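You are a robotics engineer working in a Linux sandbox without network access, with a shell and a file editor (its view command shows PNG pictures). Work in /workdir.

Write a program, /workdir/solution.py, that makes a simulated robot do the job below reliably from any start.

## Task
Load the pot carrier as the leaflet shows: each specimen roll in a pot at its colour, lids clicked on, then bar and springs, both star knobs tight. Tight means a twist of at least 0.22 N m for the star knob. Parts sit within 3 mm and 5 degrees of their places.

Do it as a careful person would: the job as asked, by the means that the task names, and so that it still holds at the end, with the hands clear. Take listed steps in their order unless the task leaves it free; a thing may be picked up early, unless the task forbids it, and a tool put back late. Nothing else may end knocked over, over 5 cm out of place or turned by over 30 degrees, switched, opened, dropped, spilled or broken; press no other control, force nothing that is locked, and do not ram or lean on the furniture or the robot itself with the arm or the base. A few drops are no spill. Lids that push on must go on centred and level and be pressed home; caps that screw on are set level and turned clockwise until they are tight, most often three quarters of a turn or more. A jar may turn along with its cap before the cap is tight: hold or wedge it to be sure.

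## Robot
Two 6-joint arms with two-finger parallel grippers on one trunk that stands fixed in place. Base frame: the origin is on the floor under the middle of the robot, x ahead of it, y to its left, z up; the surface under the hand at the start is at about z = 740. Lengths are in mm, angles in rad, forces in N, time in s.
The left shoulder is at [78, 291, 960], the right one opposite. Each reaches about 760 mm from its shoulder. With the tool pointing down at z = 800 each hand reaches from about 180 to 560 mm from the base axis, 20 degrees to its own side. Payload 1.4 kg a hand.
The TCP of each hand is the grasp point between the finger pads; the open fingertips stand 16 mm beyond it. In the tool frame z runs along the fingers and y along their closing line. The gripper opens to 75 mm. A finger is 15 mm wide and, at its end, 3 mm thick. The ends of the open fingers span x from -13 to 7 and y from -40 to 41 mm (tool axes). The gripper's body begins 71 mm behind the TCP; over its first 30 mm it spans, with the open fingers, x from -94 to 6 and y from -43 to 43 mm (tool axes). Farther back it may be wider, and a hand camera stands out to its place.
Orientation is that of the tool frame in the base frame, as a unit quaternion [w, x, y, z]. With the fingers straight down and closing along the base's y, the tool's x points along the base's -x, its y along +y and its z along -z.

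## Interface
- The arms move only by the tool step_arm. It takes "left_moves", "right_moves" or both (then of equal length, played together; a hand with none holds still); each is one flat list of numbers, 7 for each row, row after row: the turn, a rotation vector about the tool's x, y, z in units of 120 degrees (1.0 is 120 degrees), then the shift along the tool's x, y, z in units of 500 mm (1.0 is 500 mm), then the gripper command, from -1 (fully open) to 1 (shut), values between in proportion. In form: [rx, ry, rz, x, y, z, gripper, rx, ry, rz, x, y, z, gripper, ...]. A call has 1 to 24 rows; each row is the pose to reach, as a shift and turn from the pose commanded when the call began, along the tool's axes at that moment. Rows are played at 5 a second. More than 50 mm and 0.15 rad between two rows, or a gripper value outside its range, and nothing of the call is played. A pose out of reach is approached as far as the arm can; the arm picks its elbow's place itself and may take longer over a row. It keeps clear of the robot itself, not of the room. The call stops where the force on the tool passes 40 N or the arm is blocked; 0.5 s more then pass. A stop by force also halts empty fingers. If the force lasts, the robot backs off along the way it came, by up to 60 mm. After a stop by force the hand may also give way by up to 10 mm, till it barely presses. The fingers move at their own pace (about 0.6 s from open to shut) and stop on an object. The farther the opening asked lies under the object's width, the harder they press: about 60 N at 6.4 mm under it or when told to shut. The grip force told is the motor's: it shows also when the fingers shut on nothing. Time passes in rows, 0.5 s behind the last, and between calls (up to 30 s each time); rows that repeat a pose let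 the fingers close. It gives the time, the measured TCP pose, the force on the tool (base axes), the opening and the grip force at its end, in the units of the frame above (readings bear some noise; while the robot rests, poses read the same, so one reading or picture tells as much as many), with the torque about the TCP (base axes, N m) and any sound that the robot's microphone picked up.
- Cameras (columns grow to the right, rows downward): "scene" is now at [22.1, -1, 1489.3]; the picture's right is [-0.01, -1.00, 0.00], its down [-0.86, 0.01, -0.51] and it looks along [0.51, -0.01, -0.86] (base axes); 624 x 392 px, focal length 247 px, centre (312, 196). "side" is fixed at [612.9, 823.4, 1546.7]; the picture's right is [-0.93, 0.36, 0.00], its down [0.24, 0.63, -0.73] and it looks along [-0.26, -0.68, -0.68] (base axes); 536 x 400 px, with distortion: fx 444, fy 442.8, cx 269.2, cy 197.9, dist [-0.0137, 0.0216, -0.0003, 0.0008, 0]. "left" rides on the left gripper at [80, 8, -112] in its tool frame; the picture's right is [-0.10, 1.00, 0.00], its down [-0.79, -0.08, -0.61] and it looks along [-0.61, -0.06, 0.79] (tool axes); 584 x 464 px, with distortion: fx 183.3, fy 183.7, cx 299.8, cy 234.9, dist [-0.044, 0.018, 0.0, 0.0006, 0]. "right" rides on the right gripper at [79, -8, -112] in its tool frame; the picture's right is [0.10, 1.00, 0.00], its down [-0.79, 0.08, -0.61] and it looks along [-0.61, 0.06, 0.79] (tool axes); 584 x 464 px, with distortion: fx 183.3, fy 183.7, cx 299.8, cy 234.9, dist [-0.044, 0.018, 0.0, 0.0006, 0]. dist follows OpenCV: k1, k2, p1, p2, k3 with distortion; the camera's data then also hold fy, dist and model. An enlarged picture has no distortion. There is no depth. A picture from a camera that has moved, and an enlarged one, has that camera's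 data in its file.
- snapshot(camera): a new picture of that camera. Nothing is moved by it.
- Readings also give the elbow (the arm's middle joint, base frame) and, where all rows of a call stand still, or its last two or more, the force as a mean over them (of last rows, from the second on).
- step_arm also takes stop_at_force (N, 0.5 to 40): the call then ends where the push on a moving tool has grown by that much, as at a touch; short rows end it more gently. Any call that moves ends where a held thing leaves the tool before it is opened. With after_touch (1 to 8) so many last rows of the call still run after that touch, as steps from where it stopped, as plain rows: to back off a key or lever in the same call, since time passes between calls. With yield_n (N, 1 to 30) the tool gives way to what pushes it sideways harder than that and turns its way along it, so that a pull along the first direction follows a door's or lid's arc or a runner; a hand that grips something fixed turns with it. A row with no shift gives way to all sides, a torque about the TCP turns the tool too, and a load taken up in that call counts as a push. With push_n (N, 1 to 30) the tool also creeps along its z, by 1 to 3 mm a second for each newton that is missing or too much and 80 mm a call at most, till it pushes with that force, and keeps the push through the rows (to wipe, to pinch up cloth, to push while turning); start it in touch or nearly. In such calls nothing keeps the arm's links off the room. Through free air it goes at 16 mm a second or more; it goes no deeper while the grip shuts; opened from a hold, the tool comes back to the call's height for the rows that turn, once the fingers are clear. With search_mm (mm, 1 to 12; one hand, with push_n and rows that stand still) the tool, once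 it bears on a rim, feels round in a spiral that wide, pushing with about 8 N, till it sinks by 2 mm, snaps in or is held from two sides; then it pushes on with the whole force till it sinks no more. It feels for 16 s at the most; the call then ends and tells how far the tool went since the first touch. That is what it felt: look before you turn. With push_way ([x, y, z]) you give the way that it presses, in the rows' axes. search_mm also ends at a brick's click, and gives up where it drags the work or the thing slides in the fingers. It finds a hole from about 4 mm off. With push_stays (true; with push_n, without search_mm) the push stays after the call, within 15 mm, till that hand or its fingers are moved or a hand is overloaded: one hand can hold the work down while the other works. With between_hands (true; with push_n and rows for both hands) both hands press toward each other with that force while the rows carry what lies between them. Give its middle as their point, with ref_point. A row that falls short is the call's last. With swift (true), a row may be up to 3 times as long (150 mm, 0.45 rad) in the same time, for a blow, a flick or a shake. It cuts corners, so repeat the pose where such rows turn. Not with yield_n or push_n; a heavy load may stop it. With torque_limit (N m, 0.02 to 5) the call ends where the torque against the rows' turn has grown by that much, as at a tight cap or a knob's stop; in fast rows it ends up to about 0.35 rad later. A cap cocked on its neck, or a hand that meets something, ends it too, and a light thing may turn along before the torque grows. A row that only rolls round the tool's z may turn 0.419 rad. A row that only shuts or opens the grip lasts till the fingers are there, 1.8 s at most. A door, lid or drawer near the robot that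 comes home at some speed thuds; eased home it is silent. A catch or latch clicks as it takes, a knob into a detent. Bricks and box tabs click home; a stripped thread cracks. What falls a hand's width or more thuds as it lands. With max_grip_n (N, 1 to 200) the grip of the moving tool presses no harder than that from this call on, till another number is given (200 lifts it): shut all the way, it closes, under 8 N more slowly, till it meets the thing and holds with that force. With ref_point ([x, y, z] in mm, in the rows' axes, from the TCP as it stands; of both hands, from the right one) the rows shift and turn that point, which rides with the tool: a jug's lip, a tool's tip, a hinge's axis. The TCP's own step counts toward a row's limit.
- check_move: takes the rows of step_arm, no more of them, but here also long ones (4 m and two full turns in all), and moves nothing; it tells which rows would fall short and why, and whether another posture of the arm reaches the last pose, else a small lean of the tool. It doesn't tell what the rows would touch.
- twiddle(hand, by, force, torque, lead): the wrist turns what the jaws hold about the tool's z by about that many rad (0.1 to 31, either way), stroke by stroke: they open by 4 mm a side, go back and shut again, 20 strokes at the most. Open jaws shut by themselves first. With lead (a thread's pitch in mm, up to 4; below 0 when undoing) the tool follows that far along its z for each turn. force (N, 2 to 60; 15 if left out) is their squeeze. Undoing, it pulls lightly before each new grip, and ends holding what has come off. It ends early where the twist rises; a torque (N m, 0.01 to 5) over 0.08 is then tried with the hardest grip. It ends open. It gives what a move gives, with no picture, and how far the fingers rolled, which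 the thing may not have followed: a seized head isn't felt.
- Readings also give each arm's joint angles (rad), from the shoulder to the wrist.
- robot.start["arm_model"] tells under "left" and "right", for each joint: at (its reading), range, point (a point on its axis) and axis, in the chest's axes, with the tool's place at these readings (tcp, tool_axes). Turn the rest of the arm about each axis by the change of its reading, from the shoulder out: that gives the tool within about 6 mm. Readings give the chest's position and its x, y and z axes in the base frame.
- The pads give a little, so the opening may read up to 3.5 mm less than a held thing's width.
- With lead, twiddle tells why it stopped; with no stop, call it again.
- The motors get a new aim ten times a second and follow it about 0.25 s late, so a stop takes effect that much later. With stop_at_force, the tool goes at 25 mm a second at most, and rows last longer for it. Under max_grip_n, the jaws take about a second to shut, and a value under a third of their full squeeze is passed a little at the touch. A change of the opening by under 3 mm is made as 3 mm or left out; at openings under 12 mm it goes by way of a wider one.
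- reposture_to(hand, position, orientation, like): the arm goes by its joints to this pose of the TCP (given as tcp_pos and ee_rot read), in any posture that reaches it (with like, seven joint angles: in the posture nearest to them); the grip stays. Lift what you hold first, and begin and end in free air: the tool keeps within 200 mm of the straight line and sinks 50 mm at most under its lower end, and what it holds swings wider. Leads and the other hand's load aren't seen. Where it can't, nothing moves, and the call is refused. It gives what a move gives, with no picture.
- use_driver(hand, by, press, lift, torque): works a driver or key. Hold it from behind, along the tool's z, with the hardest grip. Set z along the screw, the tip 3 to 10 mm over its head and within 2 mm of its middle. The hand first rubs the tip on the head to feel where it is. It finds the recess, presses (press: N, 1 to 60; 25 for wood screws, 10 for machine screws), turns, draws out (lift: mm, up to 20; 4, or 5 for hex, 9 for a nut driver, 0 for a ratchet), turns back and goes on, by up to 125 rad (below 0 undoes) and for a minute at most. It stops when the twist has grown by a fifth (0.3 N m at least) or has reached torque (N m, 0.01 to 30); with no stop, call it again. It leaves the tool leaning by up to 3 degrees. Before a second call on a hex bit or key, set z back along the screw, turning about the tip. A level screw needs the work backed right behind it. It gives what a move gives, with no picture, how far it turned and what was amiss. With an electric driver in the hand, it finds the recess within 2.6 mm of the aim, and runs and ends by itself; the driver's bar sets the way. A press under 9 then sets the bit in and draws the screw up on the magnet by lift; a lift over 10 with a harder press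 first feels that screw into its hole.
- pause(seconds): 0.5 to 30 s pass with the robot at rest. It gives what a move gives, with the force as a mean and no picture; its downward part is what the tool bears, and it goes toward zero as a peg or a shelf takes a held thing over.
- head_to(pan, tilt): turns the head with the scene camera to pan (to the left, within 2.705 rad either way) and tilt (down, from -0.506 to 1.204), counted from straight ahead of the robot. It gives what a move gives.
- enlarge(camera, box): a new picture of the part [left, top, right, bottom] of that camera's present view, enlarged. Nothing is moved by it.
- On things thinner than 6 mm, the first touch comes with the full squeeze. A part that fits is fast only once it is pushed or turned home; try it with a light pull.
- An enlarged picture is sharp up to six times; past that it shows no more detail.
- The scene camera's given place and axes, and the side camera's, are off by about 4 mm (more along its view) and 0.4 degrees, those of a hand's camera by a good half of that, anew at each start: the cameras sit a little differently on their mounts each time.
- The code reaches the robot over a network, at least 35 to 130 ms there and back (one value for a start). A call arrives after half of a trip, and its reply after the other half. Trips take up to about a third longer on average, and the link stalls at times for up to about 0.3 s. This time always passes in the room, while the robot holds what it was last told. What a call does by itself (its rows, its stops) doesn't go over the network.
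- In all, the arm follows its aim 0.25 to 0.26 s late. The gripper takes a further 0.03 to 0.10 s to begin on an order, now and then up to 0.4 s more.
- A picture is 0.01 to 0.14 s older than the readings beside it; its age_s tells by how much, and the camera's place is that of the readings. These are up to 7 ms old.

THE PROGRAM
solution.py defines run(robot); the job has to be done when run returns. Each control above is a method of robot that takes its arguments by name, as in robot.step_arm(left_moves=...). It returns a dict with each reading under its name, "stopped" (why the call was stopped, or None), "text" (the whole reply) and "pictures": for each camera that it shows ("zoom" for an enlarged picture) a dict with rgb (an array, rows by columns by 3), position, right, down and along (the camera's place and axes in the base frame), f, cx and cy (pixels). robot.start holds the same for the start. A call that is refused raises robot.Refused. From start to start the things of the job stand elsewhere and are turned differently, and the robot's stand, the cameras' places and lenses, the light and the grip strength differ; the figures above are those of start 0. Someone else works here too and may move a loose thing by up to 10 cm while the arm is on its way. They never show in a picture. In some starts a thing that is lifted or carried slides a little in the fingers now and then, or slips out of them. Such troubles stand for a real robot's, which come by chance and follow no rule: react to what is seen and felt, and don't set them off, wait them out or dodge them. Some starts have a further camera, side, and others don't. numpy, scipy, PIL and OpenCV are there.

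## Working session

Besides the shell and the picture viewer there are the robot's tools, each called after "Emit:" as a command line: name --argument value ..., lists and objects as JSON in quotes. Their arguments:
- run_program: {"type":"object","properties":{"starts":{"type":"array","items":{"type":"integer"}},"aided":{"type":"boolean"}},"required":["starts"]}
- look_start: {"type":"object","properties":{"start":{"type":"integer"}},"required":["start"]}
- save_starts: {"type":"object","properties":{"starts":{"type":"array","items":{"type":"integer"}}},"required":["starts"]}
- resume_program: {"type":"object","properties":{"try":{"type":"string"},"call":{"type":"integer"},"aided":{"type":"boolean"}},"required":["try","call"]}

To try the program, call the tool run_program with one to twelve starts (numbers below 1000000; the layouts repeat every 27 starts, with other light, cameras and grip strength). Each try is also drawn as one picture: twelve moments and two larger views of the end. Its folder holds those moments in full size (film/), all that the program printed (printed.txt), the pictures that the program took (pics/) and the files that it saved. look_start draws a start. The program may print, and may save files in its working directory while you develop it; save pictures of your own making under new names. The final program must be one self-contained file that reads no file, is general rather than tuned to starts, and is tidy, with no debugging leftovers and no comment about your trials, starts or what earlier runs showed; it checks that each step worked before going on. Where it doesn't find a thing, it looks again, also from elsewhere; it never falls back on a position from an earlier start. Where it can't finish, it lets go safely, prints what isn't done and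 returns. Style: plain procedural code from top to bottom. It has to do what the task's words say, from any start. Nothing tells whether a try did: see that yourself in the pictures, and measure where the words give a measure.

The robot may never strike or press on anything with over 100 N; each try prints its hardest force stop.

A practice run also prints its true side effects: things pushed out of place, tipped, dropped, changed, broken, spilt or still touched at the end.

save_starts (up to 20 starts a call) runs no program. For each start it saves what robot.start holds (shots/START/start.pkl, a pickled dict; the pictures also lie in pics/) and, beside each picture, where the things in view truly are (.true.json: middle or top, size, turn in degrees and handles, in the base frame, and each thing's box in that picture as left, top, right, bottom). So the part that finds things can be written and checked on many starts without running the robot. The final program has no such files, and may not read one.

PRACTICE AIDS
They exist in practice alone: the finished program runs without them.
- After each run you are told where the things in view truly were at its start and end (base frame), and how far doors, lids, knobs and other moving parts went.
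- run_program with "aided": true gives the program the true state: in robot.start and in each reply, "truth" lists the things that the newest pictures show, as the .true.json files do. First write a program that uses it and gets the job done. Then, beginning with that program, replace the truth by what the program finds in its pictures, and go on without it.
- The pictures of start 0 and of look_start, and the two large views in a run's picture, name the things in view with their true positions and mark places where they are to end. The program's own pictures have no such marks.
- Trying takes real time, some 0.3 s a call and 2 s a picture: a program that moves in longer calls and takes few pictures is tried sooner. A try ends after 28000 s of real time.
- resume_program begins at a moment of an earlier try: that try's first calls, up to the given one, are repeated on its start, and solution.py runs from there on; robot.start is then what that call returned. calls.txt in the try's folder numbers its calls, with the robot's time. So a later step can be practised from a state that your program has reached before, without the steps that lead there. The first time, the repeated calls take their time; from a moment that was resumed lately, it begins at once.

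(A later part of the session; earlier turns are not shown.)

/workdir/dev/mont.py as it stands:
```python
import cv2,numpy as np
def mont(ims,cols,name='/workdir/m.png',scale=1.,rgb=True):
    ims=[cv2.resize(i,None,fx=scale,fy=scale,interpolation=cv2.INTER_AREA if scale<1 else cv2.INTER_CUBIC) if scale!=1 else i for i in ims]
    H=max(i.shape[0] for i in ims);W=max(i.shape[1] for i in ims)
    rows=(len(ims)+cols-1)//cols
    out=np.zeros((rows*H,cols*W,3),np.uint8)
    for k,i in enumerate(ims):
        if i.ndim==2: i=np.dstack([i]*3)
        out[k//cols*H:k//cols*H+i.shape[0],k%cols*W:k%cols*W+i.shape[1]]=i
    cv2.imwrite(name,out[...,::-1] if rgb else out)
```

Emit:
run_program --starts '[280,281,282,283,284,285,286,287,288,289,290,291]'

```text
start 280: the program ran to its end; ended at 2076 s after 1435 calls; force stops 0; side effects: none; picture: runs/046_start280/film.png
truly, at the start (base frame, mm): small test pot middle [453.0, 346.0, 780.0], turned -17.0 degrees; red specimen roll middle [438.0, 139.0, 772.0], turned -93.0 degrees; small test pot middle [504.0, 157.0, 780.0], turned -68.0 degrees; yellow specimen roll middle [344.0, 371.0, 772.0], turned -66.0 degrees; small test pot middle [639.0, 246.0, 780.0], turned -145.0 degrees; green specimen roll middle [346.0, 148.0, 772.0], turned -2.0 degrees; small test pot middle [589.0, 137.0, 780.0], turned 18.0 degrees; blue specimen roll middle [410.0, 249.0, 772.0], turned -11.0 degrees; clamp bar middle [384.0, -87.0, 747.0], turned -89.0 degrees; clamp spring middle [350.0, -346.0, 750.0], turned -166.0 degrees; clamp spring middle [345.0, -507.0, 750.0], turned -142.0 degrees; test pot lid middle [463.0, -327.0, 748.0], turned 83.0 degrees; test pot lid middle [463.0, -436.0, 748.0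], turned 152.0 degrees; test pot lid middle [709.0, -305.0, 748.0], turned -24.0 degrees; test pot lid middle [692.0, -455.0, 748.0], turned -173.0 degrees; star knob middle [387.0, -401.0, 752.0], turned 159.0 degrees
truly, at the end (base frame, mm): small test pot middle [550.0, -208.0, 792.0], turned -81.0 degrees; red specimen roll middle [549.0, 9.0, 788.0], turned -89.0 degrees; small test pot middle [549.0, -135.0, 792.0], turned -92.0 degrees; yellow specimen roll middle [549.0, -67.0, 788.0], turned -140.0 degrees; small test pot middle [551.0, 9.0, 792.0], turned 159.0 degrees; small test pot middle [549.0, -64.0, 792.0], turned -8.0 degrees; blue specimen roll middle [549.0, -207.0, 788.0], turned -70.0 degrees; clamp bar middle [550.0, -99.0, 846.0], turned -90.0 degrees; clamp spring middle [550.0, 65.0, 863.0], turned -72.0 degrees; clamp spring middle [550.0, -265.0, 863.0], turned -103.0 degrees; test pot lid middle [549.0, -64.0, 831.0], turned 118.0 degrees; test pot lid middle [551.0, 9.0, 831.0], turned -158.0 degrees; test pot lid middle [550.0, -208.0, 831.0], turned 47.0 degrees; test pot lid middle [549.0, -135.0, 831.0], turned -116.0 degrees; star knob middle [550.0, 65.0, 886.0], turned -147.0 degrees; star knob middle [550.0, -265.0, 886.0], turned 51.0 degrees
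The carrier is loaded.

start 281: the program ran to its end; ended at 2245 s after 1500 calls; force stops 0; side effects: none; picture: runs/046_start281/film.png
truly, at the start (base frame, mm): small test pot middle [548.0, 111.0, 780.0], turned -11.0 degrees; red specimen roll middle [397.0, 110.0, 772.0], turned -107.0 degrees; small test pot middle [516.0, 206.0, 780.0], turned -21.0 degrees; yellow specimen roll middle [490.0, 364.0, 772.0], turned 28.0 degrees; small test pot middle [776.0, 211.0, 780.0], turned -126.0 degrees; green specimen roll middle [360.0, -27.0, 772.0], turned 95.0 degrees; small test pot middle [636.0, -14.0, 780.0], turned -76.0 degrees; blue specimen roll middle [361.0, 181.0, 772.0], turned -134.0 degrees; clamp bar middle [474.0, -83.0, 747.0], turned -88.0 degrees; clamp spring middle [387.0, -407.0, 750.0], turned -140.0 degrees; clamp spring middle [351.0, -470.0, 750.0], turned 25.0 degrees; test pot lid middle [460.0, -319.0, 748.0], turned -90.0 degrees; test pot lid middle [565.0, -472.0, 748.0], turned 33.0 degrees; test pot lid middle [624.0, -316.0, 748.0], turned 101.0 degrees; test pot lid middle [711.0, -410.0, 748.0], turned -5.0 degrees; star knob middle [344.0, -282.0, 752.0], turned 99.0 degrees
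truly, at the end (base frame, mm): small test pot middle [549.0, -136.0, 792.0], turned 16.0 degrees; red specimen roll middle [551.0, 8.0, 788.0], turned -87.0 degrees; small test pot middle [549.0, -208.0, 792.0], turned -46.0 degrees; yellow specimen roll middle [549.0, -64.0, 788.0], turned -102.0 degrees; small test pot middle [550.0, 9.0, 792.0], turned -128.0 degrees; green specimen roll middle [549.0, -138.0, 788.0], turned 72.0 degrees; small test pot middle [550.0, -64.0, 792.0], turned -102.0 degrees; blue specimen roll middle [548.0, -208.0, 788.0], turned 161.0 degrees; clamp bar middle [550.0, -100.0, 846.0], turned -90.0 degrees; clamp spring middle [550.0, 64.0, 863.0], turned -61.0 degrees; clamp spring middle [550.0, -265.0, 863.0], turned 59.0 degrees; test pot lid middle [549.0, -136.0, 831.0], turned -92.0 degrees; test pot lid middle [550.0, 9.0, 831.0], turned 84.0 degrees; test pot lid middle [550.0, -64.0, 831.0], turned 153.0 degrees; test pot lid middle [549.0, -208.0, 831.0], turned 58.0 degrees; star knob middle [550.0, 65.0, 886.0], turned 161.0 degrees
The carrier is loaded.

start 282: the program ran to its end; ended at 2049 s after 1291 calls; force stops 0; side effects: none; picture: runs/046_start282/film.png
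truly, at the start (base frame, mm): small test pot middle [613.0, 353.0, 780.0], turned -129.0 degrees; red specimen roll middle [279.0, 369.0, 772.0], turned -5.0 degrees; small test pot middle [458.0, 274.0, 780.0], turned -46.0 degrees; yellow specimen roll middle [390.0, 500.0, 772.0], turned -72.0 degrees; small test pot middle [701.0, 353.0, 780.0], turned -54.0 degrees; green specimen roll middle [362.0, 318.0, 772.0], turned 159.0 degrees; small test pot middle [634.0, 202.0, 780.0], turned 66.0 degrees; blue specimen roll middle [449.0, 385.0, 772.0], turned -38.0 degrees; clamp bar middle [379.0, 25.0, 747.0], turned -83.0 degrees; clamp spring middle [317.0, -91.0, 750.0], turned 0.0 degrees; clamp spring middle [278.0, -220.0, 750.0], turned -66.0 degrees; test pot lid middle [494.0, -192.0, 748.0], turned -16.0 degrees; test pot lid middle [352.0, -329.0, 748.0], turned -74.0 degrees; test pot lid middle [635.0, -93.0, 748.0], turned 28.0 degrees; test pot lid middle [587.0, -360.0, 748.0], turned -44.0 degrees; star knob middle [375.0, -201.0, 752.0], turned 0.0 degrees
truly, at the end (base frame, mm): small test pot middle [500.0, -58.0, 792.0], turned 163.0 degrees; red specimen roll middle [499.0, 160.0, 788.0], turned -51.0 degrees; small test pot middle [500.0, 14.0, 792.0], turned -135.0 degrees; yellow specimen roll middle [498.0, 84.0, 788.0], turned -141.0 degrees; small test pot middle [500.0, 158.0, 792.0], turned 9.0 degrees; green specimen roll middle [498.0, 17.0, 788.0], turned 123.0 degrees; small test pot middle [499.0, 86.0, 792.0], turned 38.0 degrees; blue specimen roll middle [500.0, -59.0, 788.0], turned -90.0 degrees; clamp bar middle [500.0, 50.0, 846.0], turned -90.0 degrees; clamp spring middle [499.0, 215.0, 863.0], turned 52.0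 degrees; clamp spring middle [500.0, -114.0, 863.0], turned -98.0 degrees; test pot lid middle [500.0, 14.0, 831.0], turned -54.0 degrees; test pot lid middle [500.0, 158.0, 831.0], turned 37.0 degrees; test pot lid middle [500.0, -58.0, 831.0], turned -42.0 degrees; test pot lid middle [499.0, 86.0, 831.0], turned 4.0 degrees; star knob middle [500.0, -115.0, 886.0], turned 16.0 degrees
The carrier is loaded.

start 283: the program ran to its end; ended at 2065 s after 1343 calls; force stops 0; side effects: none; picture: runs/046_start283/film.png
truly, at the start (base frame, mm): small test pot middle [515.0, 300.0, 780.0], turned 114.0 degrees; red specimen roll middle [444.0, 167.0, 772.0], turned 160.0 degrees; small test pot middle [627.0, 122.0, 780.0], turned 147.0 degrees; yellow specimen roll middle [428.0, 385.0, 772.0], turned -109.0 degrees; small test pot middle [681.0, 277.0, 780.0], turned -65.0 degrees; green specimen roll middle [369.0, 205.0, 772.0], turned -107.0 degrees; small test pot middle [609.0, 214.0, 780.0], turned -87.0 degrees; blue specimen roll middle [396.0, 273.0, 772.0], turned -57.0 degrees; clamp bar middle [396.0, -57.0, 747.0], turned -88.0 degrees; clamp spring middle [365.0, -333.0, 750.0], turned 90.0 degrees; clamp spring middle [312.0, -345.0, 750.0], turned 126.0 degrees; test pot lid middle [490.0, -270.0, 748.0], turned 134.0 degrees; test pot lid middle [380.0, -487.0, 748.0], turned -8.0 degrees; test pot lid middle [657.0, -267.0, 748.0], turned 148.0 degrees; test pot lid middle [674.0, -435.0, 748.0], turned -159.0 degrees; star knob middle [520.0, -377.0, 752.0], turned -68.0 degrees
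truly, at the end (base frame, mm): small test pot middle [549.0, -157.0, 792.0], turned 71.0 degrees; red specimen roll middle [549.0, 59.0, 788.0], turned 171.0 degrees; small test pot middle [549.0, 58.0, 792.0], turned 60.0 degrees; yellow specimen roll middle [550.0, -14.0, 788.0], turned -156.0 degrees; small test pot middle [550.0, -13.0, 792.0], turned -108.0 degrees; green specimen roll middle [547.0, -86.0, 788.0], turned -142.0 degrees; small test pot middle [550.0, -86.0, 792.0], turned -124.0 degrees; blue specimen roll middle [547.0, -157.0, 788.0], turned -113.0 degrees; clamp bar middle [549.0, -51.0, 846.0], turned -90.0 degrees; clamp spring middle [549.0, 115.0, 863.0], turned -151.0 degrees; clamp spring middle [549.0, -215.0, 863.0], turned 170.0 degrees; test pot lid middle [549.0, 58.0, 831.0], turned 130.0 degrees; test pot lid middle [550.0, -86.0, 831.0], turned 69.0 degrees; test pot lid middle [549.0, -157.0, 831.0], turned -146.0 degrees; test pot lid middle [550.0, -13.0, 831.0], turned -110.0 degrees; star knob middle [550.0, -215.0, 886.0], turned -52.0 degrees
Mishap: the lid 4 is not where it was
The carrier is loaded.

start 284: the program ran to its end; ended at 2076 s after 1374 calls; force stops 0; side effects: none; picture: runs/046_start284/film.png
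truly, at the start (base frame, mm): small test pot middle [332.0, 328.0, 780.0], turned -20.0 degrees; red specimen roll middle [267.0, 185.0, 772.0], turned -40.0 degrees; small test pot middle [466.0, 222.0, 780.0], turned -104.0 degrees; yellow specimen roll middle [251.0, 405.0, 772.0], turned -98.0 degrees; small test pot middle [606.0, 350.0, 780.0], turned -38.0 degrees; green specimen roll middle [232.0, 45.0, 772.0], turned -54.0 degrees; small test pot middle [515.0, 299.0, 780.0], turned -156.0 degrees; blue specimen roll middle [241.0, 302.0, 772.0], turned -91.0 degrees; clamp bar middle [308.0, -35.0, 747.0], turned -97.0 degrees; clamp spring middle [382.0, -216.0, 750.0], turned 0.0 degrees; clamp spring middle [296.0, -288.0, 750.0], turned 142.0 degrees; test pot lid middle [588.0, -263.0, 748.0], turned -66.0 degrees; test pot lid middle [466.0, -319.0, 748.0], turned -123.0 degrees; test pot lid middle [641.0, -362.0, 748.0], turned 80.0 degrees; test pot lid middle [511.0, -434.0, 748.0], turned 41.0 degrees; star knob middle [383.0, -317.0, 752.0], turned -161.0 degrees
truly, at the end (base frame, mm): small test pot middle [450.0, -86.0, 792.0], turned -82.0 degrees; red specimen roll middle [452.0, 58.0, 788.0], turned -109.0 degrees; small test pot middle [450.0, 58.0, 792.0], turned 179.0 degrees; yellow specimen roll middle [448.0, -10.0, 788.0], turned -129.0 degrees; small test pot middle [450.0, -14.0, 792.0], turned -100.0 degrees; green specimen roll middle [449.0, -86.0, 788.0], turned 50.0 degrees; small test pot middle [450.0, -158.0, 792.0], turned 142.0 degrees; blue specimen roll middle [449.0, -158.0, 788.0], turned -100.0 degrees; clamp bar middle [449.0, -50.0, 846.0], turned -90.0 degrees; clamp spring middle [451.0, -214.0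, 863.0], turned 10.0 degrees; clamp spring middle [449.0, 115.0, 863.0], turned 114.0 degrees; test pot lid middle [450.0, -86.0, 831.0], turned -29.0 degrees; test pot lid middle [450.0, 58.0, 831.0], turned -66.0 degrees; test pot lid middle [450.0, -158.0, 831.0], turned 160.0 degrees; test pot lid middle [450.0, -14.0, 831.0], turned 106.0 degrees; star knob middle [450.0, 115.0, 886.0], turned -77.0 degrees
Mishap: the pot 3 is not where it was
The carrier is loaded.

start 285: the program ran to its end; ended at 525 s after 345 calls; force stops 0; side effects: none; picture: runs/046_start285/film.png
truly, at the start (base frame, mm): small test pot middle [300.0, 381.0, 780.0], turned -134.0 degrees; red specimen roll middle [260.0, 303.0, 772.0], turned -47.0 degrees; small test pot middle [413.0, 288.0, 780.0], turned -37.0 degrees; yellow specimen roll middle [403.0, 411.0, 772.0], turned 98.0 degrees; small test pot middle [521.0, 466.0, 780.0], turned 129.0 degrees; green specimen roll middle [318.0, 299.0, 772.0], turned 83.0 degrees; small test pot middle [522.0, 212.0, 780.0], turned -52.0 degrees; blue specimen roll middle [266.0, 502.0, 772.0], turned 118.0 degrees; clamp bar middle [338.0, 30.0, 747.0], turned -96.0 degrees; clamp spring middle [208.0, -165.0, 750.0], turned -72.0 degrees; clamp spring middle [312.0, -389.0, 750.0], turned 120.0 degrees; test pot lid middle [424.0, -172.0, 748.0], turned -25.0 degrees; test pot lid middle [411.0, -305.0, 748.0], turned 37.0 degrees; test pot lid middle [549.0, -142.0, 748.0], turned -105.0 degrees; test pot lid middle [516.0, -294.0, 748.0], turned -94.0 degrees; star knob middle [257.0, -256.0, 752.0], turned 79.0 degrees
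truly, at the end (base frame, mm): small test pot middle [374.0, -24.0, 763.0], turned 179.0 degrees; red specimen roll middle [259.0, 304.0, 772.0], turned -47.0 degrees; small test pot middle [450.0, -58.0, 792.0], turned -30.0 degrees; yellow specimen roll middle [403.0, 411.0, 772.0], turned 98.0 degrees; small test pot middle [450.0, 14.0, 792.0], turned 13.0 degrees; green specimen roll middle [258.0, 257.0, 755.0], turned 141.0 degrees; small test pot middle [450.0, 86.0, 792.0], turned -94.0 degrees; blue specimen roll middle [266.0, 502.0, 772.0], turned 118.0 degrees; clamp bar middle [335.0, 30.0, 747.0], turned -96.0 degrees; clamp spring middle [208.0, -165.0, 750.0], turned -72.0 degrees; clamp spring middle [312.0, -389.0, 750.0], turned 120.0 degrees; test pot lid middle [424.0, -172.0, 748.0], turned -25.0 degrees; test pot lid middle [411.0, -305.0, 748.0], turned 37.0 degrees; test pot lid middle [549.0, -142.0, 748.0], turned -105.0 degrees; test pot lid middle [516.0, -294.0, 748.0], turned -94.0 degrees; star knob middle [257.0, -256.0, 752.0], turned 79.0 degrees
Mishap: the pot 4 is not in its place
Mishap: the pot 4 is not where it was
Mishap: the pot 4 is out of reach
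Mishap: the pot 4 is out of reach
Mishap: the pot 4 is out of reach
Mishap: the pot 4 is out of reach
Mishap: the pot 4 is out of reach
Mishap: the pot 4 is out of reach
Mishap: the pot 4 is out of reach
Not done: pot 4 of 4 is not loaded; roll 1 of 4 is not loaded; roll 2 of 4 is not loaded; roll 3 of 4 is not loaded; roll 4 of 4 is not loaded; lid 1 of 4 is not loaded; lid 1 of 4 is not fastened; lid 2 of 4 is not loaded; lid 2 of 4 is not fastened; lid 3 of 4 is not loaded; lid 3 of 4 is not fastened; lid 4 of 4 is not loaded; lid 4 of 4 is not fastened; bar 1 of 1 is not loaded; bar 1 of 1 is not fastened; spring 1 of 2 is not loaded; spring 2 of 2 is not loaded; knob 1 of 2 is not loaded; knob 1 of 2 is not fastened; knob 2 of 2 is not loaded; knob 2 of 2 is not fastened

start 286: the program ran to its end; ended at 2218 s after 1430 calls; force stops 0; side effects: none; picture: runs/046_start286/film.png
truly, at the start (base frame, mm): small test pot middle [322.0, 164.0, 780.0], turned 148.0 degrees; red specimen roll middle [426.0, 181.0, 772.0], turned -160.0 degrees; small test pot middle [511.0, 169.0, 780.0], turned -88.0 degrees; yellow specimen roll middle [440.0, 349.0, 772.0], turned -120.0 degrees; small test pot middle [486.0, 256.0, 780.0], turned -133.0 degrees; green specimen roll middle [418.0, 122.0, 772.0], turned 43.0 degrees; small test pot middle [569.0, 257.0, 780.0], turned 141.0 degrees; blue specimen roll middle [377.0, 351.0, 772.0], turned 154.0 degrees; clamp bar middle [357.0, -133.0, 747.0], turned -82.0 degrees; clamp spring middle [348.0, -405.0, 750.0], turned -170.0 degrees; clamp spring middle [309.0, -449.0, 750.0], turned 164.0 degrees; test pot lid middle [470.0, -313.0, 748.0], turned -80.0 degrees; test pot lid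 middle [541.0, -423.0, 748.0], turned -93.0 degrees; test pot lid middle [608.0, -339.0, 748.0], turned -153.0 degrees; test pot lid middle [699.0, -412.0, 748.0], turned 110.0 degrees; star knob middle [365.0, -355.0, 752.0], turned -167.0 degrees
truly, at the end (base frame, mm): small test pot middle [500.0, -158.0, 792.0], turned 165.0 degrees; red specimen roll middle [499.0, 60.0, 788.0], turned 165.0 degrees; small test pot middle [500.0, 58.0, 792.0], turned 146.0 degrees; yellow specimen roll middle [499.0, -15.0, 788.0], turned -163.0 degrees; small test pot middle [500.0, -86.0, 792.0], turned -168.0 degrees; green specimen roll middle [503.0, -86.0, 788.0], turned 19.0 degrees; small test pot middle [499.0, -14.0, 792.0], turned 92.0 degrees; blue specimen roll middle [499.0, -160.0, 788.0], turned 89.0 degrees; clamp bar middle [499.0, -49.0, 846.0], turned -90.0 degrees; clamp spring middle [499.0, -215.0, 863.0], turned -78.0 degrees; clamp spring middle [500.0, 115.0, 863.0], turned -62.0 degrees; test pot lid middle [500.0, 58.0, 831.0], turned -39.0 degrees; test pot lid middle [499.0, -14.0, 831.0], turned -39.0 degrees; test pot lid middle [500.0, -86.0, 831.0], turned -111.0 degrees; test pot lid middle [500.0, -158.0, 831.0], turned 85.0 degrees; star knob middle [500.0, 115.0, 886.0], turned -100.0 degrees
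Mishap: the left arm was stopped on its way (stopped in row 5 (left hand): the held thing left the tool; the commanded pose is now the measured one)
The carrier is loaded.

start 287: the program ran to its end; ended at 2233 s after 1443 calls; force stops 0; side effects: none; picture: runs/046_start287/film.png
truly, at the start (base frame, mm): small test pot middle [436.0, 200.0, 780.0], turned -46.0 degrees; red specimen roll middle [346.0, 110.0, 772.0], turned -14.0 degrees; small test pot middle [540.0, 142.0, 780.0], turned 152.0 degrees; yellow specimen roll middle [465.0, 274.0, 772.0], turned -116.0 degrees; small test pot middle [592.0, 253.0, 780.0], turned 167.0 degrees; green specimen roll middle [445.0, 130.0, 772.0], turned 158.0 degrees; small test pot middle [637.0, 29.0, 780.0], turned -169.0 degrees; blue specimen roll middle [358.0, 165.0, 772.0], turned 111.0 degrees; clamp bar middle [442.0, -109.0, 747.0], turned -102.0 degrees; clamp spring middle [351.0, -213.0, 750.0], turned 141.0 degrees; clamp spring middle [382.0, -454.0, 750.0], turned -120.0 degrees; test pot lid middle [527.0, -352.0, 748.0], turned -93.0 degrees; test pot lid middle [470.0, -471.0, 748.0], turned 166.0 degrees; test pot lid middle [657.0, -369.0, 748.0], turned 54.0 degrees; test pot lid middle [585.0, -463.0, 748.0], turned -4.0 degrees; star knob middle [443.0, -349.0, 752.0], turned -66.0 degrees
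truly, at the end (base frame, mm): small test pot middle [549.0, -208.0, 792.0], turned -136.0 degrees; red specimen roll middle [549.0, 8.0, 788.0], turned -37.0 degrees; small test pot middle [550.0, -136.0, 792.0], turned 86.0 degrees; yellow specimen roll middle [550.0, -64.0, 788.0], turned -149.0 degrees; small test pot middle [549.0, -64.0, 792.0], turned 130.0 degrees; green specimen roll middle [549.0, -138.0, 788.0], turned 128.0 degrees; small test pot middle [550.0, 8.0, 792.0], turned -61.0 degrees; blue specimen roll middle [549.0, -209.0, 788.0], turned 40.0 degrees; clamp bar middle [549.0, -100.0, 846.0], turned -90.0 degrees; clamp spring middle [551.0, 65.0, 863.0], turned 176.0 degrees; clamp spring middle [550.0, -265.0, 863.0], turned -91.0 degrees; test pot lid middle [549.0, -64.0, 831.0], turned -48.0 degrees; test pot lid middle [550.0, 8.0, 831.0], turned -133.0 degrees; test pot lid middle [549.0, -208.0, 831.0], turned 17.0 degrees; test pot lid middle [550.0, -136.0, 831.0], turned 55.0 degrees; star knob middle [550.0, 65.0, 886.0], turned -43.0 degrees
Mishap: the right arm was stopped on its way (stopped in row 8 (right hand): the held thing left the tool; the commanded pose is now the measured one)
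The carrier is loaded.

start 288: the program ran to its end; ended at 2409 s after 1562 calls; force stops 0; side effects: none; picture: runs/046_start288/film.png
truly, at the start (base frame, mm): small test pot middle [537.0, 302.0, 780.0], turned -1.0 degrees; red specimen roll middle [387.0, 113.0, 772.0], turned -61.0 degrees; small test pot middle [537.0, 138.0, 780.0], turned -97.0 degrees; yellow specimen roll middle [438.0, 226.0, 772.0], turned 24.0 degrees; small test pot middle [813.0, 235.0, 780.0], turned -98.0 degrees; green specimen roll middle [469.0, 136.0, 772.0], turned 2.0 degrees; small test pot middle [655.0, 189.0, 780.0], turned -50.0 degrees; blue specimen roll middle [402.0, 308.0, 772.0], turned 130.0 degrees; clamp bar middle [484.0, -130.0, 747.0], turned -96.0 degrees; clamp spring middle [428.0, -349.0, 750.0], turned 175.0 degrees; clamp spring middle [389.0, -562.0, 750.0], turned -164.0 degrees; test pot lid middle [577.0, -344.0, 748.0], turned -115.0 degrees; test pot lid middle [558.0, -458.0, 748.0], turned -80.0 degrees; test pot lid middle [777.0, -383.0, 748.0], turned 52.0 degrees; test pot lid middle [667.0, -437.0, 748.0], turned -52.0 degrees; star knob middle [458.0, -414.0, 752.0], turned -76.0 degrees
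truly, at the end (base frame, mm): small test pot middle [600.0, -208.0, 792.0], turned -125.0 degrees; red specimen roll middle [601.0, 9.0, 788.0], turned -49.0 degrees; small test pot middle [599.0, -136.0, 792.0], turned -165.0 degrees; yellow specimen roll middle [599.0, -64.0, 788.0], turned -7.0 degrees; small test pot middle [599.0, 8.0, 792.0], turned -116.0 degrees; green specimen roll middle [597.0, -136.0, 788.0], turned -29.0 degrees; small test pot middle [599.0, -64.0, 792.0], turned -80.0 degrees; blue specimen roll middle [598.0, -207.0, 788.0], turned 49.0 degrees; clamp bar middle [600.0, -100.0, 846.0], turned -90.0 degrees; clamp spring middle [601.0, 65.0, 863.0], turned -134.0 degrees; clamp spring middle [600.0, -264.0, 863.0], turned -121.0 degrees; test pot lid middle [599.0, -64.0, 831.0], turned -104.0 degrees; test pot lid middle [599.0, 8.0, 831.0], turned -29.0 degrees; test pot lid middle [600.0, -208.0, 831.0], turned 13.0 degrees; test pot lid middle [599.0, -136.0, 831.0], turned 0.0 degrees; star knob middle [600.0, 65.0, 886.0], turned -37.0 degrees
The carrier is loaded.

start 289: the program ran to its end; ended at 2043 s after 1358 calls; force stops 0; side effects: none; picture: runs/046_start289/film.png
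truly, at the start (base frame, mm): small test pot middle [539.0, 262.0, 780.0], turned -116.0 degrees; red specimen roll middle [358.0, 176.0, 772.0], turned -30.0 degrees; small test pot middle [430.0, 193.0, 780.0], turned -84.0 degrees; yellow specimen roll middle [382.0, 332.0, 772.0], turned -90.0 degrees; small test pot middle [608.0, 342.0, 780.0], turned 162.0 degrees; green specimen roll middle [348.0, 54.0, 772.0], turned -80.0 degrees; small test pot middle [625.0, 185.0, 780.0], turned 69.0 degrees; blue specimen roll middle [506.0, 179.0, 772.0], turned -120.0 degrees; clamp bar middle [447.0, -55.0, 747.0], turned 97.0 degrees; clamp spring middle [403.0, -270.0, 750.0], turned -124.0 degrees; clamp spring middle [432.0, -362.0, 750.0], turned -104.0 degrees; test pot lid middle [537.0, -264.0, 748.0], turned -122.0 degrees; test pot lid middle [655.0, -494.0, 748.0], turned -76.0 degrees; test pot lid middle [622.0, -213.0, 748.0], turned -102.0 degrees; test pot lid middle [757.0, -344.0, 748.0], turned -84.0 degrees; star knob middle [373.0, -346.0, 752.0], turned -113.0 degrees
truly, at the end (base frame, mm): small test pot middle [549.0, -86.0, 792.0], turned -155.0 degrees; red specimen roll middle [547.0, 60.0, 788.0], turned -16.0 degrees; small test pot middle [551.0, -158.0, 792.0], turned 178.0 degrees; yellow specimen roll middle [550.0, -13.0, 788.0], turned -128.0 degrees; small test pot middle [550.0, -14.0, 792.0], turned 113.0 degrees; green specimen roll middle [548.0, -87.0, 788.0], turned -107.0 degrees; small test pot middle [550.0, 58.0, 792.0], turned 12.0 degrees; blue specimen roll middle [549.0, -160.0, 788.0], turned -164.0 degrees; clamp bar middle [549.0, -49.0, 846.0], turned 90.0 degrees; clamp spring middle [549.0, 115.0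, 863.0], turned -125.0 degrees; clamp spring middle [551.0, -215.0, 863.0], turned -85.0 degrees; test pot lid middle [550.0, -14.0, 831.0], turned -162.0 degrees; test pot lid middle [550.0, 58.0, 831.0], turned -21.0 degrees; test pot lid middle [551.0, -158.0, 831.0], turned -144.0 degrees; test pot lid middle [549.0, -86.0, 831.0], turned -27.0 degrees; star knob middle [550.0, 115.0, 886.0], turned -33.0 degrees
The carrier is loaded.

start 290: the program ran to its end; ended at 2281 s after 1532 calls; force stops 0; side effects: none; picture: runs/046_start290/film.png
truly, at the start (base frame, mm): small test pot middle [489.0, 482.0, 780.0], turned 21.0 degrees; red specimen roll middle [405.0, 226.0, 772.0], turned 179.0 degrees; small test pot middle [515.0, 301.0, 780.0], turned 124.0 degrees; yellow specimen roll middle [391.0, 537.0, 772.0], turned -142.0 degrees; small test pot middle [636.0, 395.0, 780.0], turned -33.0 degrees; green specimen roll middle [344.0, 111.0, 772.0], turned -63.0 degrees; small test pot middle [676.0, 307.0, 780.0], turned 40.0 degrees; blue specimen roll middle [363.0, 424.0, 772.0], turned -47.0 degrees; clamp bar middle [428.0, -1.0, 747.0], turned -98.0 degrees; clamp spring middle [387.0, -225.0, 750.0], turned -84.0 degrees; clamp spring middle [392.0, -339.0, 750.0], turned 93.0 degrees; test pot lid middle [637.0, -86.0, 748.0], turned -67.0 degrees; test pot lid middle [515.0, -363.0, 748.0], turned -171.0 degrees; test pot lid middle [534.0, -179.0, 748.0], turned -98.0 degrees; test pot lid middle [636.0, -211.0, 748.0], turned 92.0 degrees; star knob middle [438.0, -281.0, 752.0], turned -91.0 degrees
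truly, at the end (base frame, mm): small test pot middle [549.0, 14.0, 792.0], turned -44.0 degrees; red specimen roll middle [547.0, 155.0, 788.0], turned -173.0 degrees; small test pot middle [549.0, -58.0, 792.0], turned 88.0 degrees; yellow specimen roll middle [553.0, 84.0, 788.0], turned 162.0 degrees; small test pot middle [549.0, 86.0, 792.0], turned -90.0 degrees; green specimen roll middle [548.0, 14.0, 788.0], turned -60.0 degrees; small test pot middle [550.0, 158.0, 792.0], turned 95.0 degrees; blue specimen roll middle [553.0, -61.0, 788.0], turned -134.0 degrees; clamp bar middle [549.0, 51.0, 846.0], turned -90.0 degrees; clamp spring middle [550.0, -115.0, 863.0], turned -77.0 degrees; clamp spring middle [550.0, 216.0, 863.0], turned 177.0 degrees; test pot lid middle [549.0, -58.0, 831.0], turned -29.0 degrees; test pot lid middle [549.0, 14.0, 831.0], turned -46.0 degrees; test pot lid middle [549.0, 86.0, 831.0], turned -122.0 degrees; test pot lid middle [550.0, 158.0, 831.0], turned 115.0 degrees; star knob middle [550.0, 215.0, 886.0], turned -25.0 degrees
The carrier is loaded.

start 291: the program ran to its end; ended at 2081 s after 1385 calls; force stops 0; side effects: none; picture: runs/046_start291/film.png
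truly, at the start (base frame, mm): small test pot middle [463.0, 465.0, 780.0], turned 131.0 degrees; red specimen roll middle [352.0, 364.0, 772.0], turned 60.0 degrees; small test pot middle [467.0, 375.0, 780.0], turned -16.0 degrees; yellow specimen roll middle [360.0, 459.0, 772.0], turned -9.0 degrees; small test pot middle [702.0, 440.0, 780.0], turned -84.0 degrees; green specimen roll middle [383.0, 299.0, 772.0], turned -120.0 degrees; small test pot middle [589.0, 230.0, 780.0], turned -132.0 degrees; blue specimen roll middle [275.0, 438.0, 772.0], turned 106.0 degrees; clamp bar middle [333.0, 25.0, 747.0], turned -99.0 degrees; clamp spring middle [359.0, -223.0, 750.0], turned -95.0 degrees; clamp spring middle [283.0, -360.0, 750.0], turned 96.0 degrees; test pot lid middle [507.0, -260.0, 748.0], turned -3.0 degrees; test pot lid middle [531.0, -350.0, 748.0], turned 100.0 degrees; test pot lid middle [622.0, -152.0, 748.0], turned 8.0 degrees; test pot lid middle [652.0, -231.0, 748.0], turned -90.0 degrees; star knob middle [332.0, -271.0, 752.0], turned -162.0 degrees
truly, at the end (base frame, mm): small test pot middle [499.0, -58.0, 792.0], turned 59.0 degrees; red specimen roll middle [499.0, 159.0, 788.0], turned 6.0 degrees; small test pot middle [499.0, 14.0, 792.0], turned -83.0 degrees; yellow specimen roll middle [498.0, 87.0, 788.0], turned -62.0 degrees; small test pot middle [500.0, 158.0, 792.0], turned -31.0 degrees; green specimen roll middle [498.0, 16.0, 788.0], turned -152.0 degrees; small test pot middle [500.0, 85.0, 792.0], turned -180.0 degrees; blue specimen roll middle [497.0, -54.0, 788.0], turned -3.0 degrees; clamp bar middle [499.0, 50.0, 846.0], turned -90.0 degrees; clamp spring middle [499.0, 215.0, 863.0], turned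 -21.0 degrees; clamp spring middle [499.0, -115.0, 863.0], turned -165.0 degrees; test pot lid middle [500.0, 158.0, 831.0], turned 61.0 degrees; test pot lid middle [500.0, 85.0, 831.0], turned 147.0 degrees; test pot lid middle [499.0, 14.0, 831.0], turned 47.0 degrees; test pot lid middle [499.0, -58.0, 831.0], turned -20.0 degrees; star knob middle [500.0, 215.0, 886.0], turned -73.0 degrees
The carrier is loaded.
```

```bash
cd /workdir && cmp solution.py final_cand6.py && echo same; ls runs/046_start285 | head; ls runs/046_start285/pics | wc -l; grep -n "left tool\|stopped" runs/046_start285/calls.txt | head
```

```text
same
calls.txt
film
film.png
pics
printed.txt
solution.py
368
```

View /workdir/runs/046_start285/film.png

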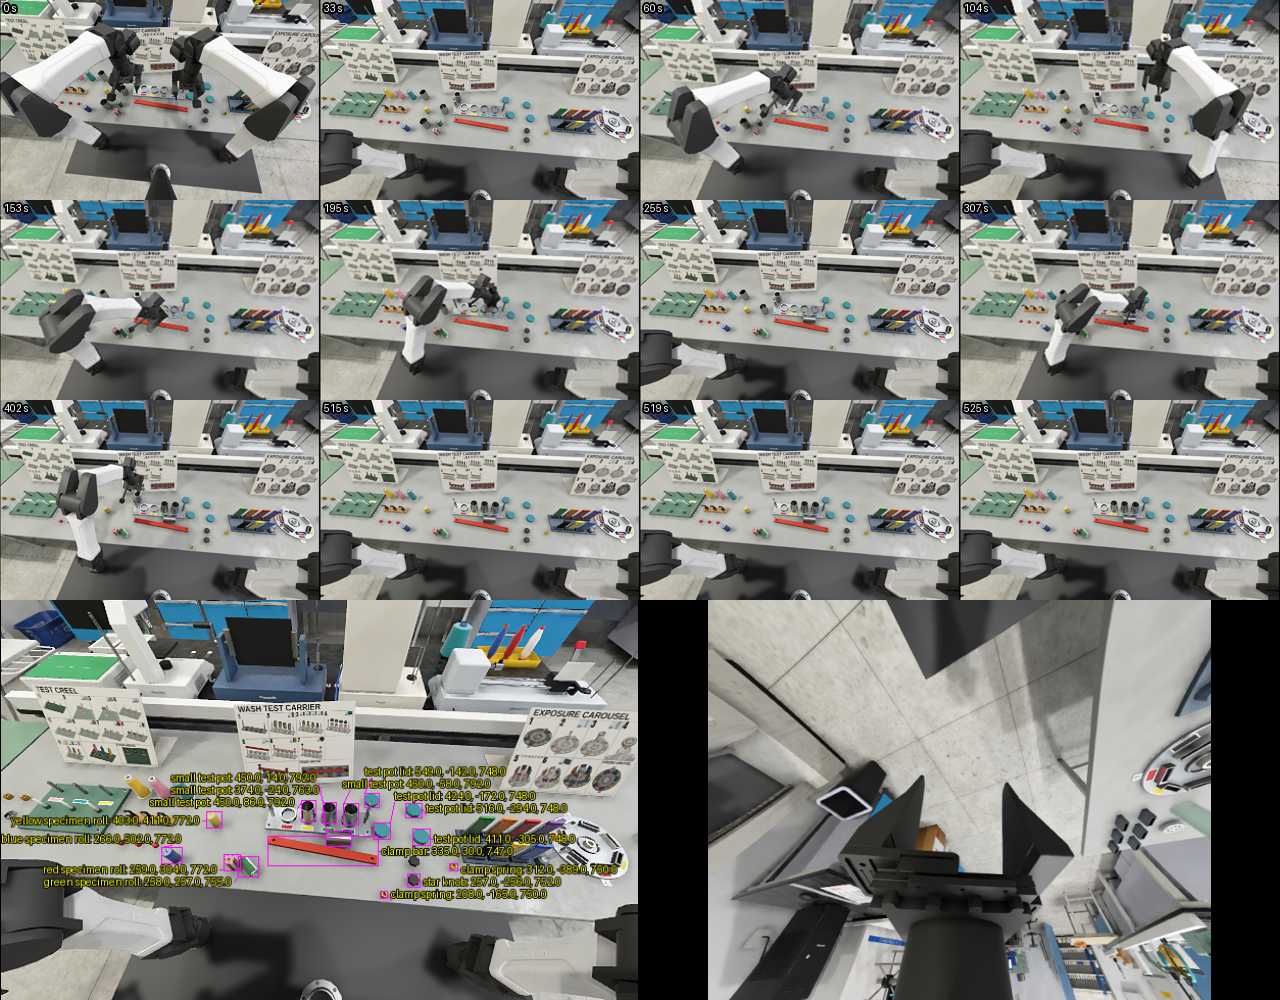

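```bash
cd /workdir && cat dev/pv.py; ls runs/046_start285/pics | grep -v json | awk -F_ '{print $1"_"$2}' | tr '\n' ' ' | cut -c1-3000; echo; awk '{print substr($0,1,110)}' runs/046_start285/calls.txt | sed -n '95,150p'
```

```text
# pv.py RUN_start "645,646" cols scale : montage of a run's own pictures
import sys,glob,cv2
sys.path.insert(0,'/workdir/dev')
from mont import mont
d=sorted(glob.glob(f'/workdir/runs/*{sys.argv[1]}'))[-1]
ims=[]
for n in eval(sys.argv[2]+',' if not sys.argv[2].startswith('r') else sys.argv[2]):
    f=glob.glob(f'{d}/pics/{n:03d}_*.png')
    if f:
        i=cv2.imread(f[0]); i=cv2.resize(i,(int(i.shape[1]*464/i.shape[0]),464)); cv2.putText(i,f[0].split('/')[-1][:-4],(5,25),0,.8,(0,0,255),2); ims.append(i)
mont(ims,int(sys.argv[3]) if len(sys.argv)>3 else 3,rgb=False,scale=float(sys.argv[4]) if len(sys.argv)>4 else .75)
000_left.png 000_right.png 000_scene.png 000_side.png 014_scene.png 015_zoom.png 016_zoom.png 017_zoom.png 018_zoom.png 019_zoom.png 020_zoom.png 021_scene.png 022_zoom.png 023_zoom.png 024_zoom.png 025_zoom.png 026_zoom.png 027_zoom.png 033_left.png 034_zoom.png 035_left.png 036_zoom.png 039_left.png 040_zoom.png 041_left.png 042_zoom.png 044_left.png 045_zoom.png 046_left.png 047_zoom.png 058_right.png 059_zoom.png 060_right.png 061_zoom.png 064_right.png 065_zoom.png 066_right.png 067_zoom.png 069_right.png 070_zoom.png 071_right.png 072_zoom.png 082_left.png 083_zoom.png 086_left.png 087_zoom.png 088_scene.png 089_zoom.png 091_left.png 092_zoom.png 094_left.png 095_zoom.png 104_left.png 105_zoom.png 106_left.png 108_zoom.png 117_left.png 118_zoom.png 119_left.png 120_zoom.png 129_left.png 130_zoom.png 131_left.png 133_zoom.png 142_left.png 143_zoom.png 154_left.png 155_zoom.png 156_left.png 157_zoom.png 163_left.png 164_zoom.png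 170_scene.png 171_zoom.png 172_scene.png 173_zoom.png 174_zoom.png 175_zoom.png 176_zoom.png 177_zoom.png 178_zoom.png 183_left.png 184_zoom.png 185_scene.png 186_zoom.png 188_left.png 189_zoom.png 192_left.png 193_zoom.png 201_left.png 202_zoom.png 207_left.png 208_zoom.png 219_left.png 220_zoom.png 225_left.png 226_zoom.png 227_scene.png 228_zoom.png 230_left.png 231_zoom.png 234_left.png 235_zoom.png 245_left.png 246_zoom.png 247_left.png 248_zoom.png 254_left.png 255_zoom.png 256_left.png 258_zoom.png 260_left.png 261_zoom.png 270_left.png 271_zoom.png 275_left.png 276_zoom.png 277_scene.png 278_zoom.png 280_left.png 281_zoom.png 283_left.png 284_zoom.png 290_left.png 291_zoom.png 294_left.png 295_zoom.png 310_left.png 311_zoom.png 313_left.png 314_zoom.png 320_scene.png 321_zoom.png 322_zoom.png 323_zoom.png 324_zoom.png 325_zoom.png 326_zoom.png 331_right.png 332_zoom.png 335_right.png 336_zoom.png 341_scene.png 342_zoom.png 343_zoom.png 344_zoom.png 345_zoom.png 346_zoom.png 347_zoom.png 348_scene.png 349_zoom.png 350_zoom.png 351_zoom.png 352_zoom.png 353_zoom.png 354_zoom.png 355_scene.png 356_zoom.png 357_zoom.png 358_zoom.png 359_zoom.png 360_zoom.png 361_zoom.png 362_scene.png 363_zoom.png 364_zoom.png 365_zoom.png 366_zoom.png 367_zoom.png 368_zoom.png 369_scene.png 370_zoom.png 371_zoom.png 372_zoom.png 373_zoom.png 374_zoom.png 375_zoom.png 376_scene.png 377_zoom.png 378_zoom.png 379_zoom.png 380_zoom.png 381_zoom.png 382_zoom.png 

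95 176.0 s step_arm
96 176.1 s snapshot
97 176.3 s enlarge
98 180.1 s snapshot
99 180.3 s enlarge
100 185.3 s step_arm
101 186.3 s step_arm
102 187.2 s step_arm
103 188.2 s step_arm
104 189.2 s step_arm
105 190.1 s step_arm
106 191.1 s step_arm
107 191.2 s snapshot
108 191.3 s enlarge
109 195.5 s snapshot
110 195.7 s enlarge
111 200.4 s step_arm
112 201.4 s step_arm
113 202.3 s step_arm
114 203.3 s step_arm
115 204.2 s step_arm
116 205.2 s step_arm
117 206.2 s step_arm
118 206.2 s snapshot
119 206.4 s enlarge
120 211.1 s step_arm
121 212.9 s step_arm
122 214.3 s step_arm
123 215.2 s step_arm
124 217.2 s step_arm
125 218.2 s step_arm
126 219.2 s step_arm
127 220.1 s step_arm
128 221.2 s step_arm
129 221.2 s snapshot
130 221.4 s enlarge
131 225.5 s snapshot
132 225.7 s enlarge
133 231.3 s step_arm
134 232.3 s step_arm
135 233.7 s step_arm
136 236.0 s step_arm
137 236.1 s snapshot
138 236.2 s enlarge
139 242.1 s step_arm
140 247.5 s step_arm
141 252.9 s step_arm
142 254.8 s step_arm
143 254.9 s snapshot
144 254.9 s enlarge
145 255.1 s snapshot
146 255.2 s enlarge
147 255.2 s enlarge
148 255.5 s enlarge
149 255.6 s enlarge
150 255.7 s enlarge
```

```bash
cd /workdir && python3 dev/pv.py 046_start285 "91,95,104,105,108,117,118,120,130,133,143,171" 4 0.6
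```

```text
(no output)
```

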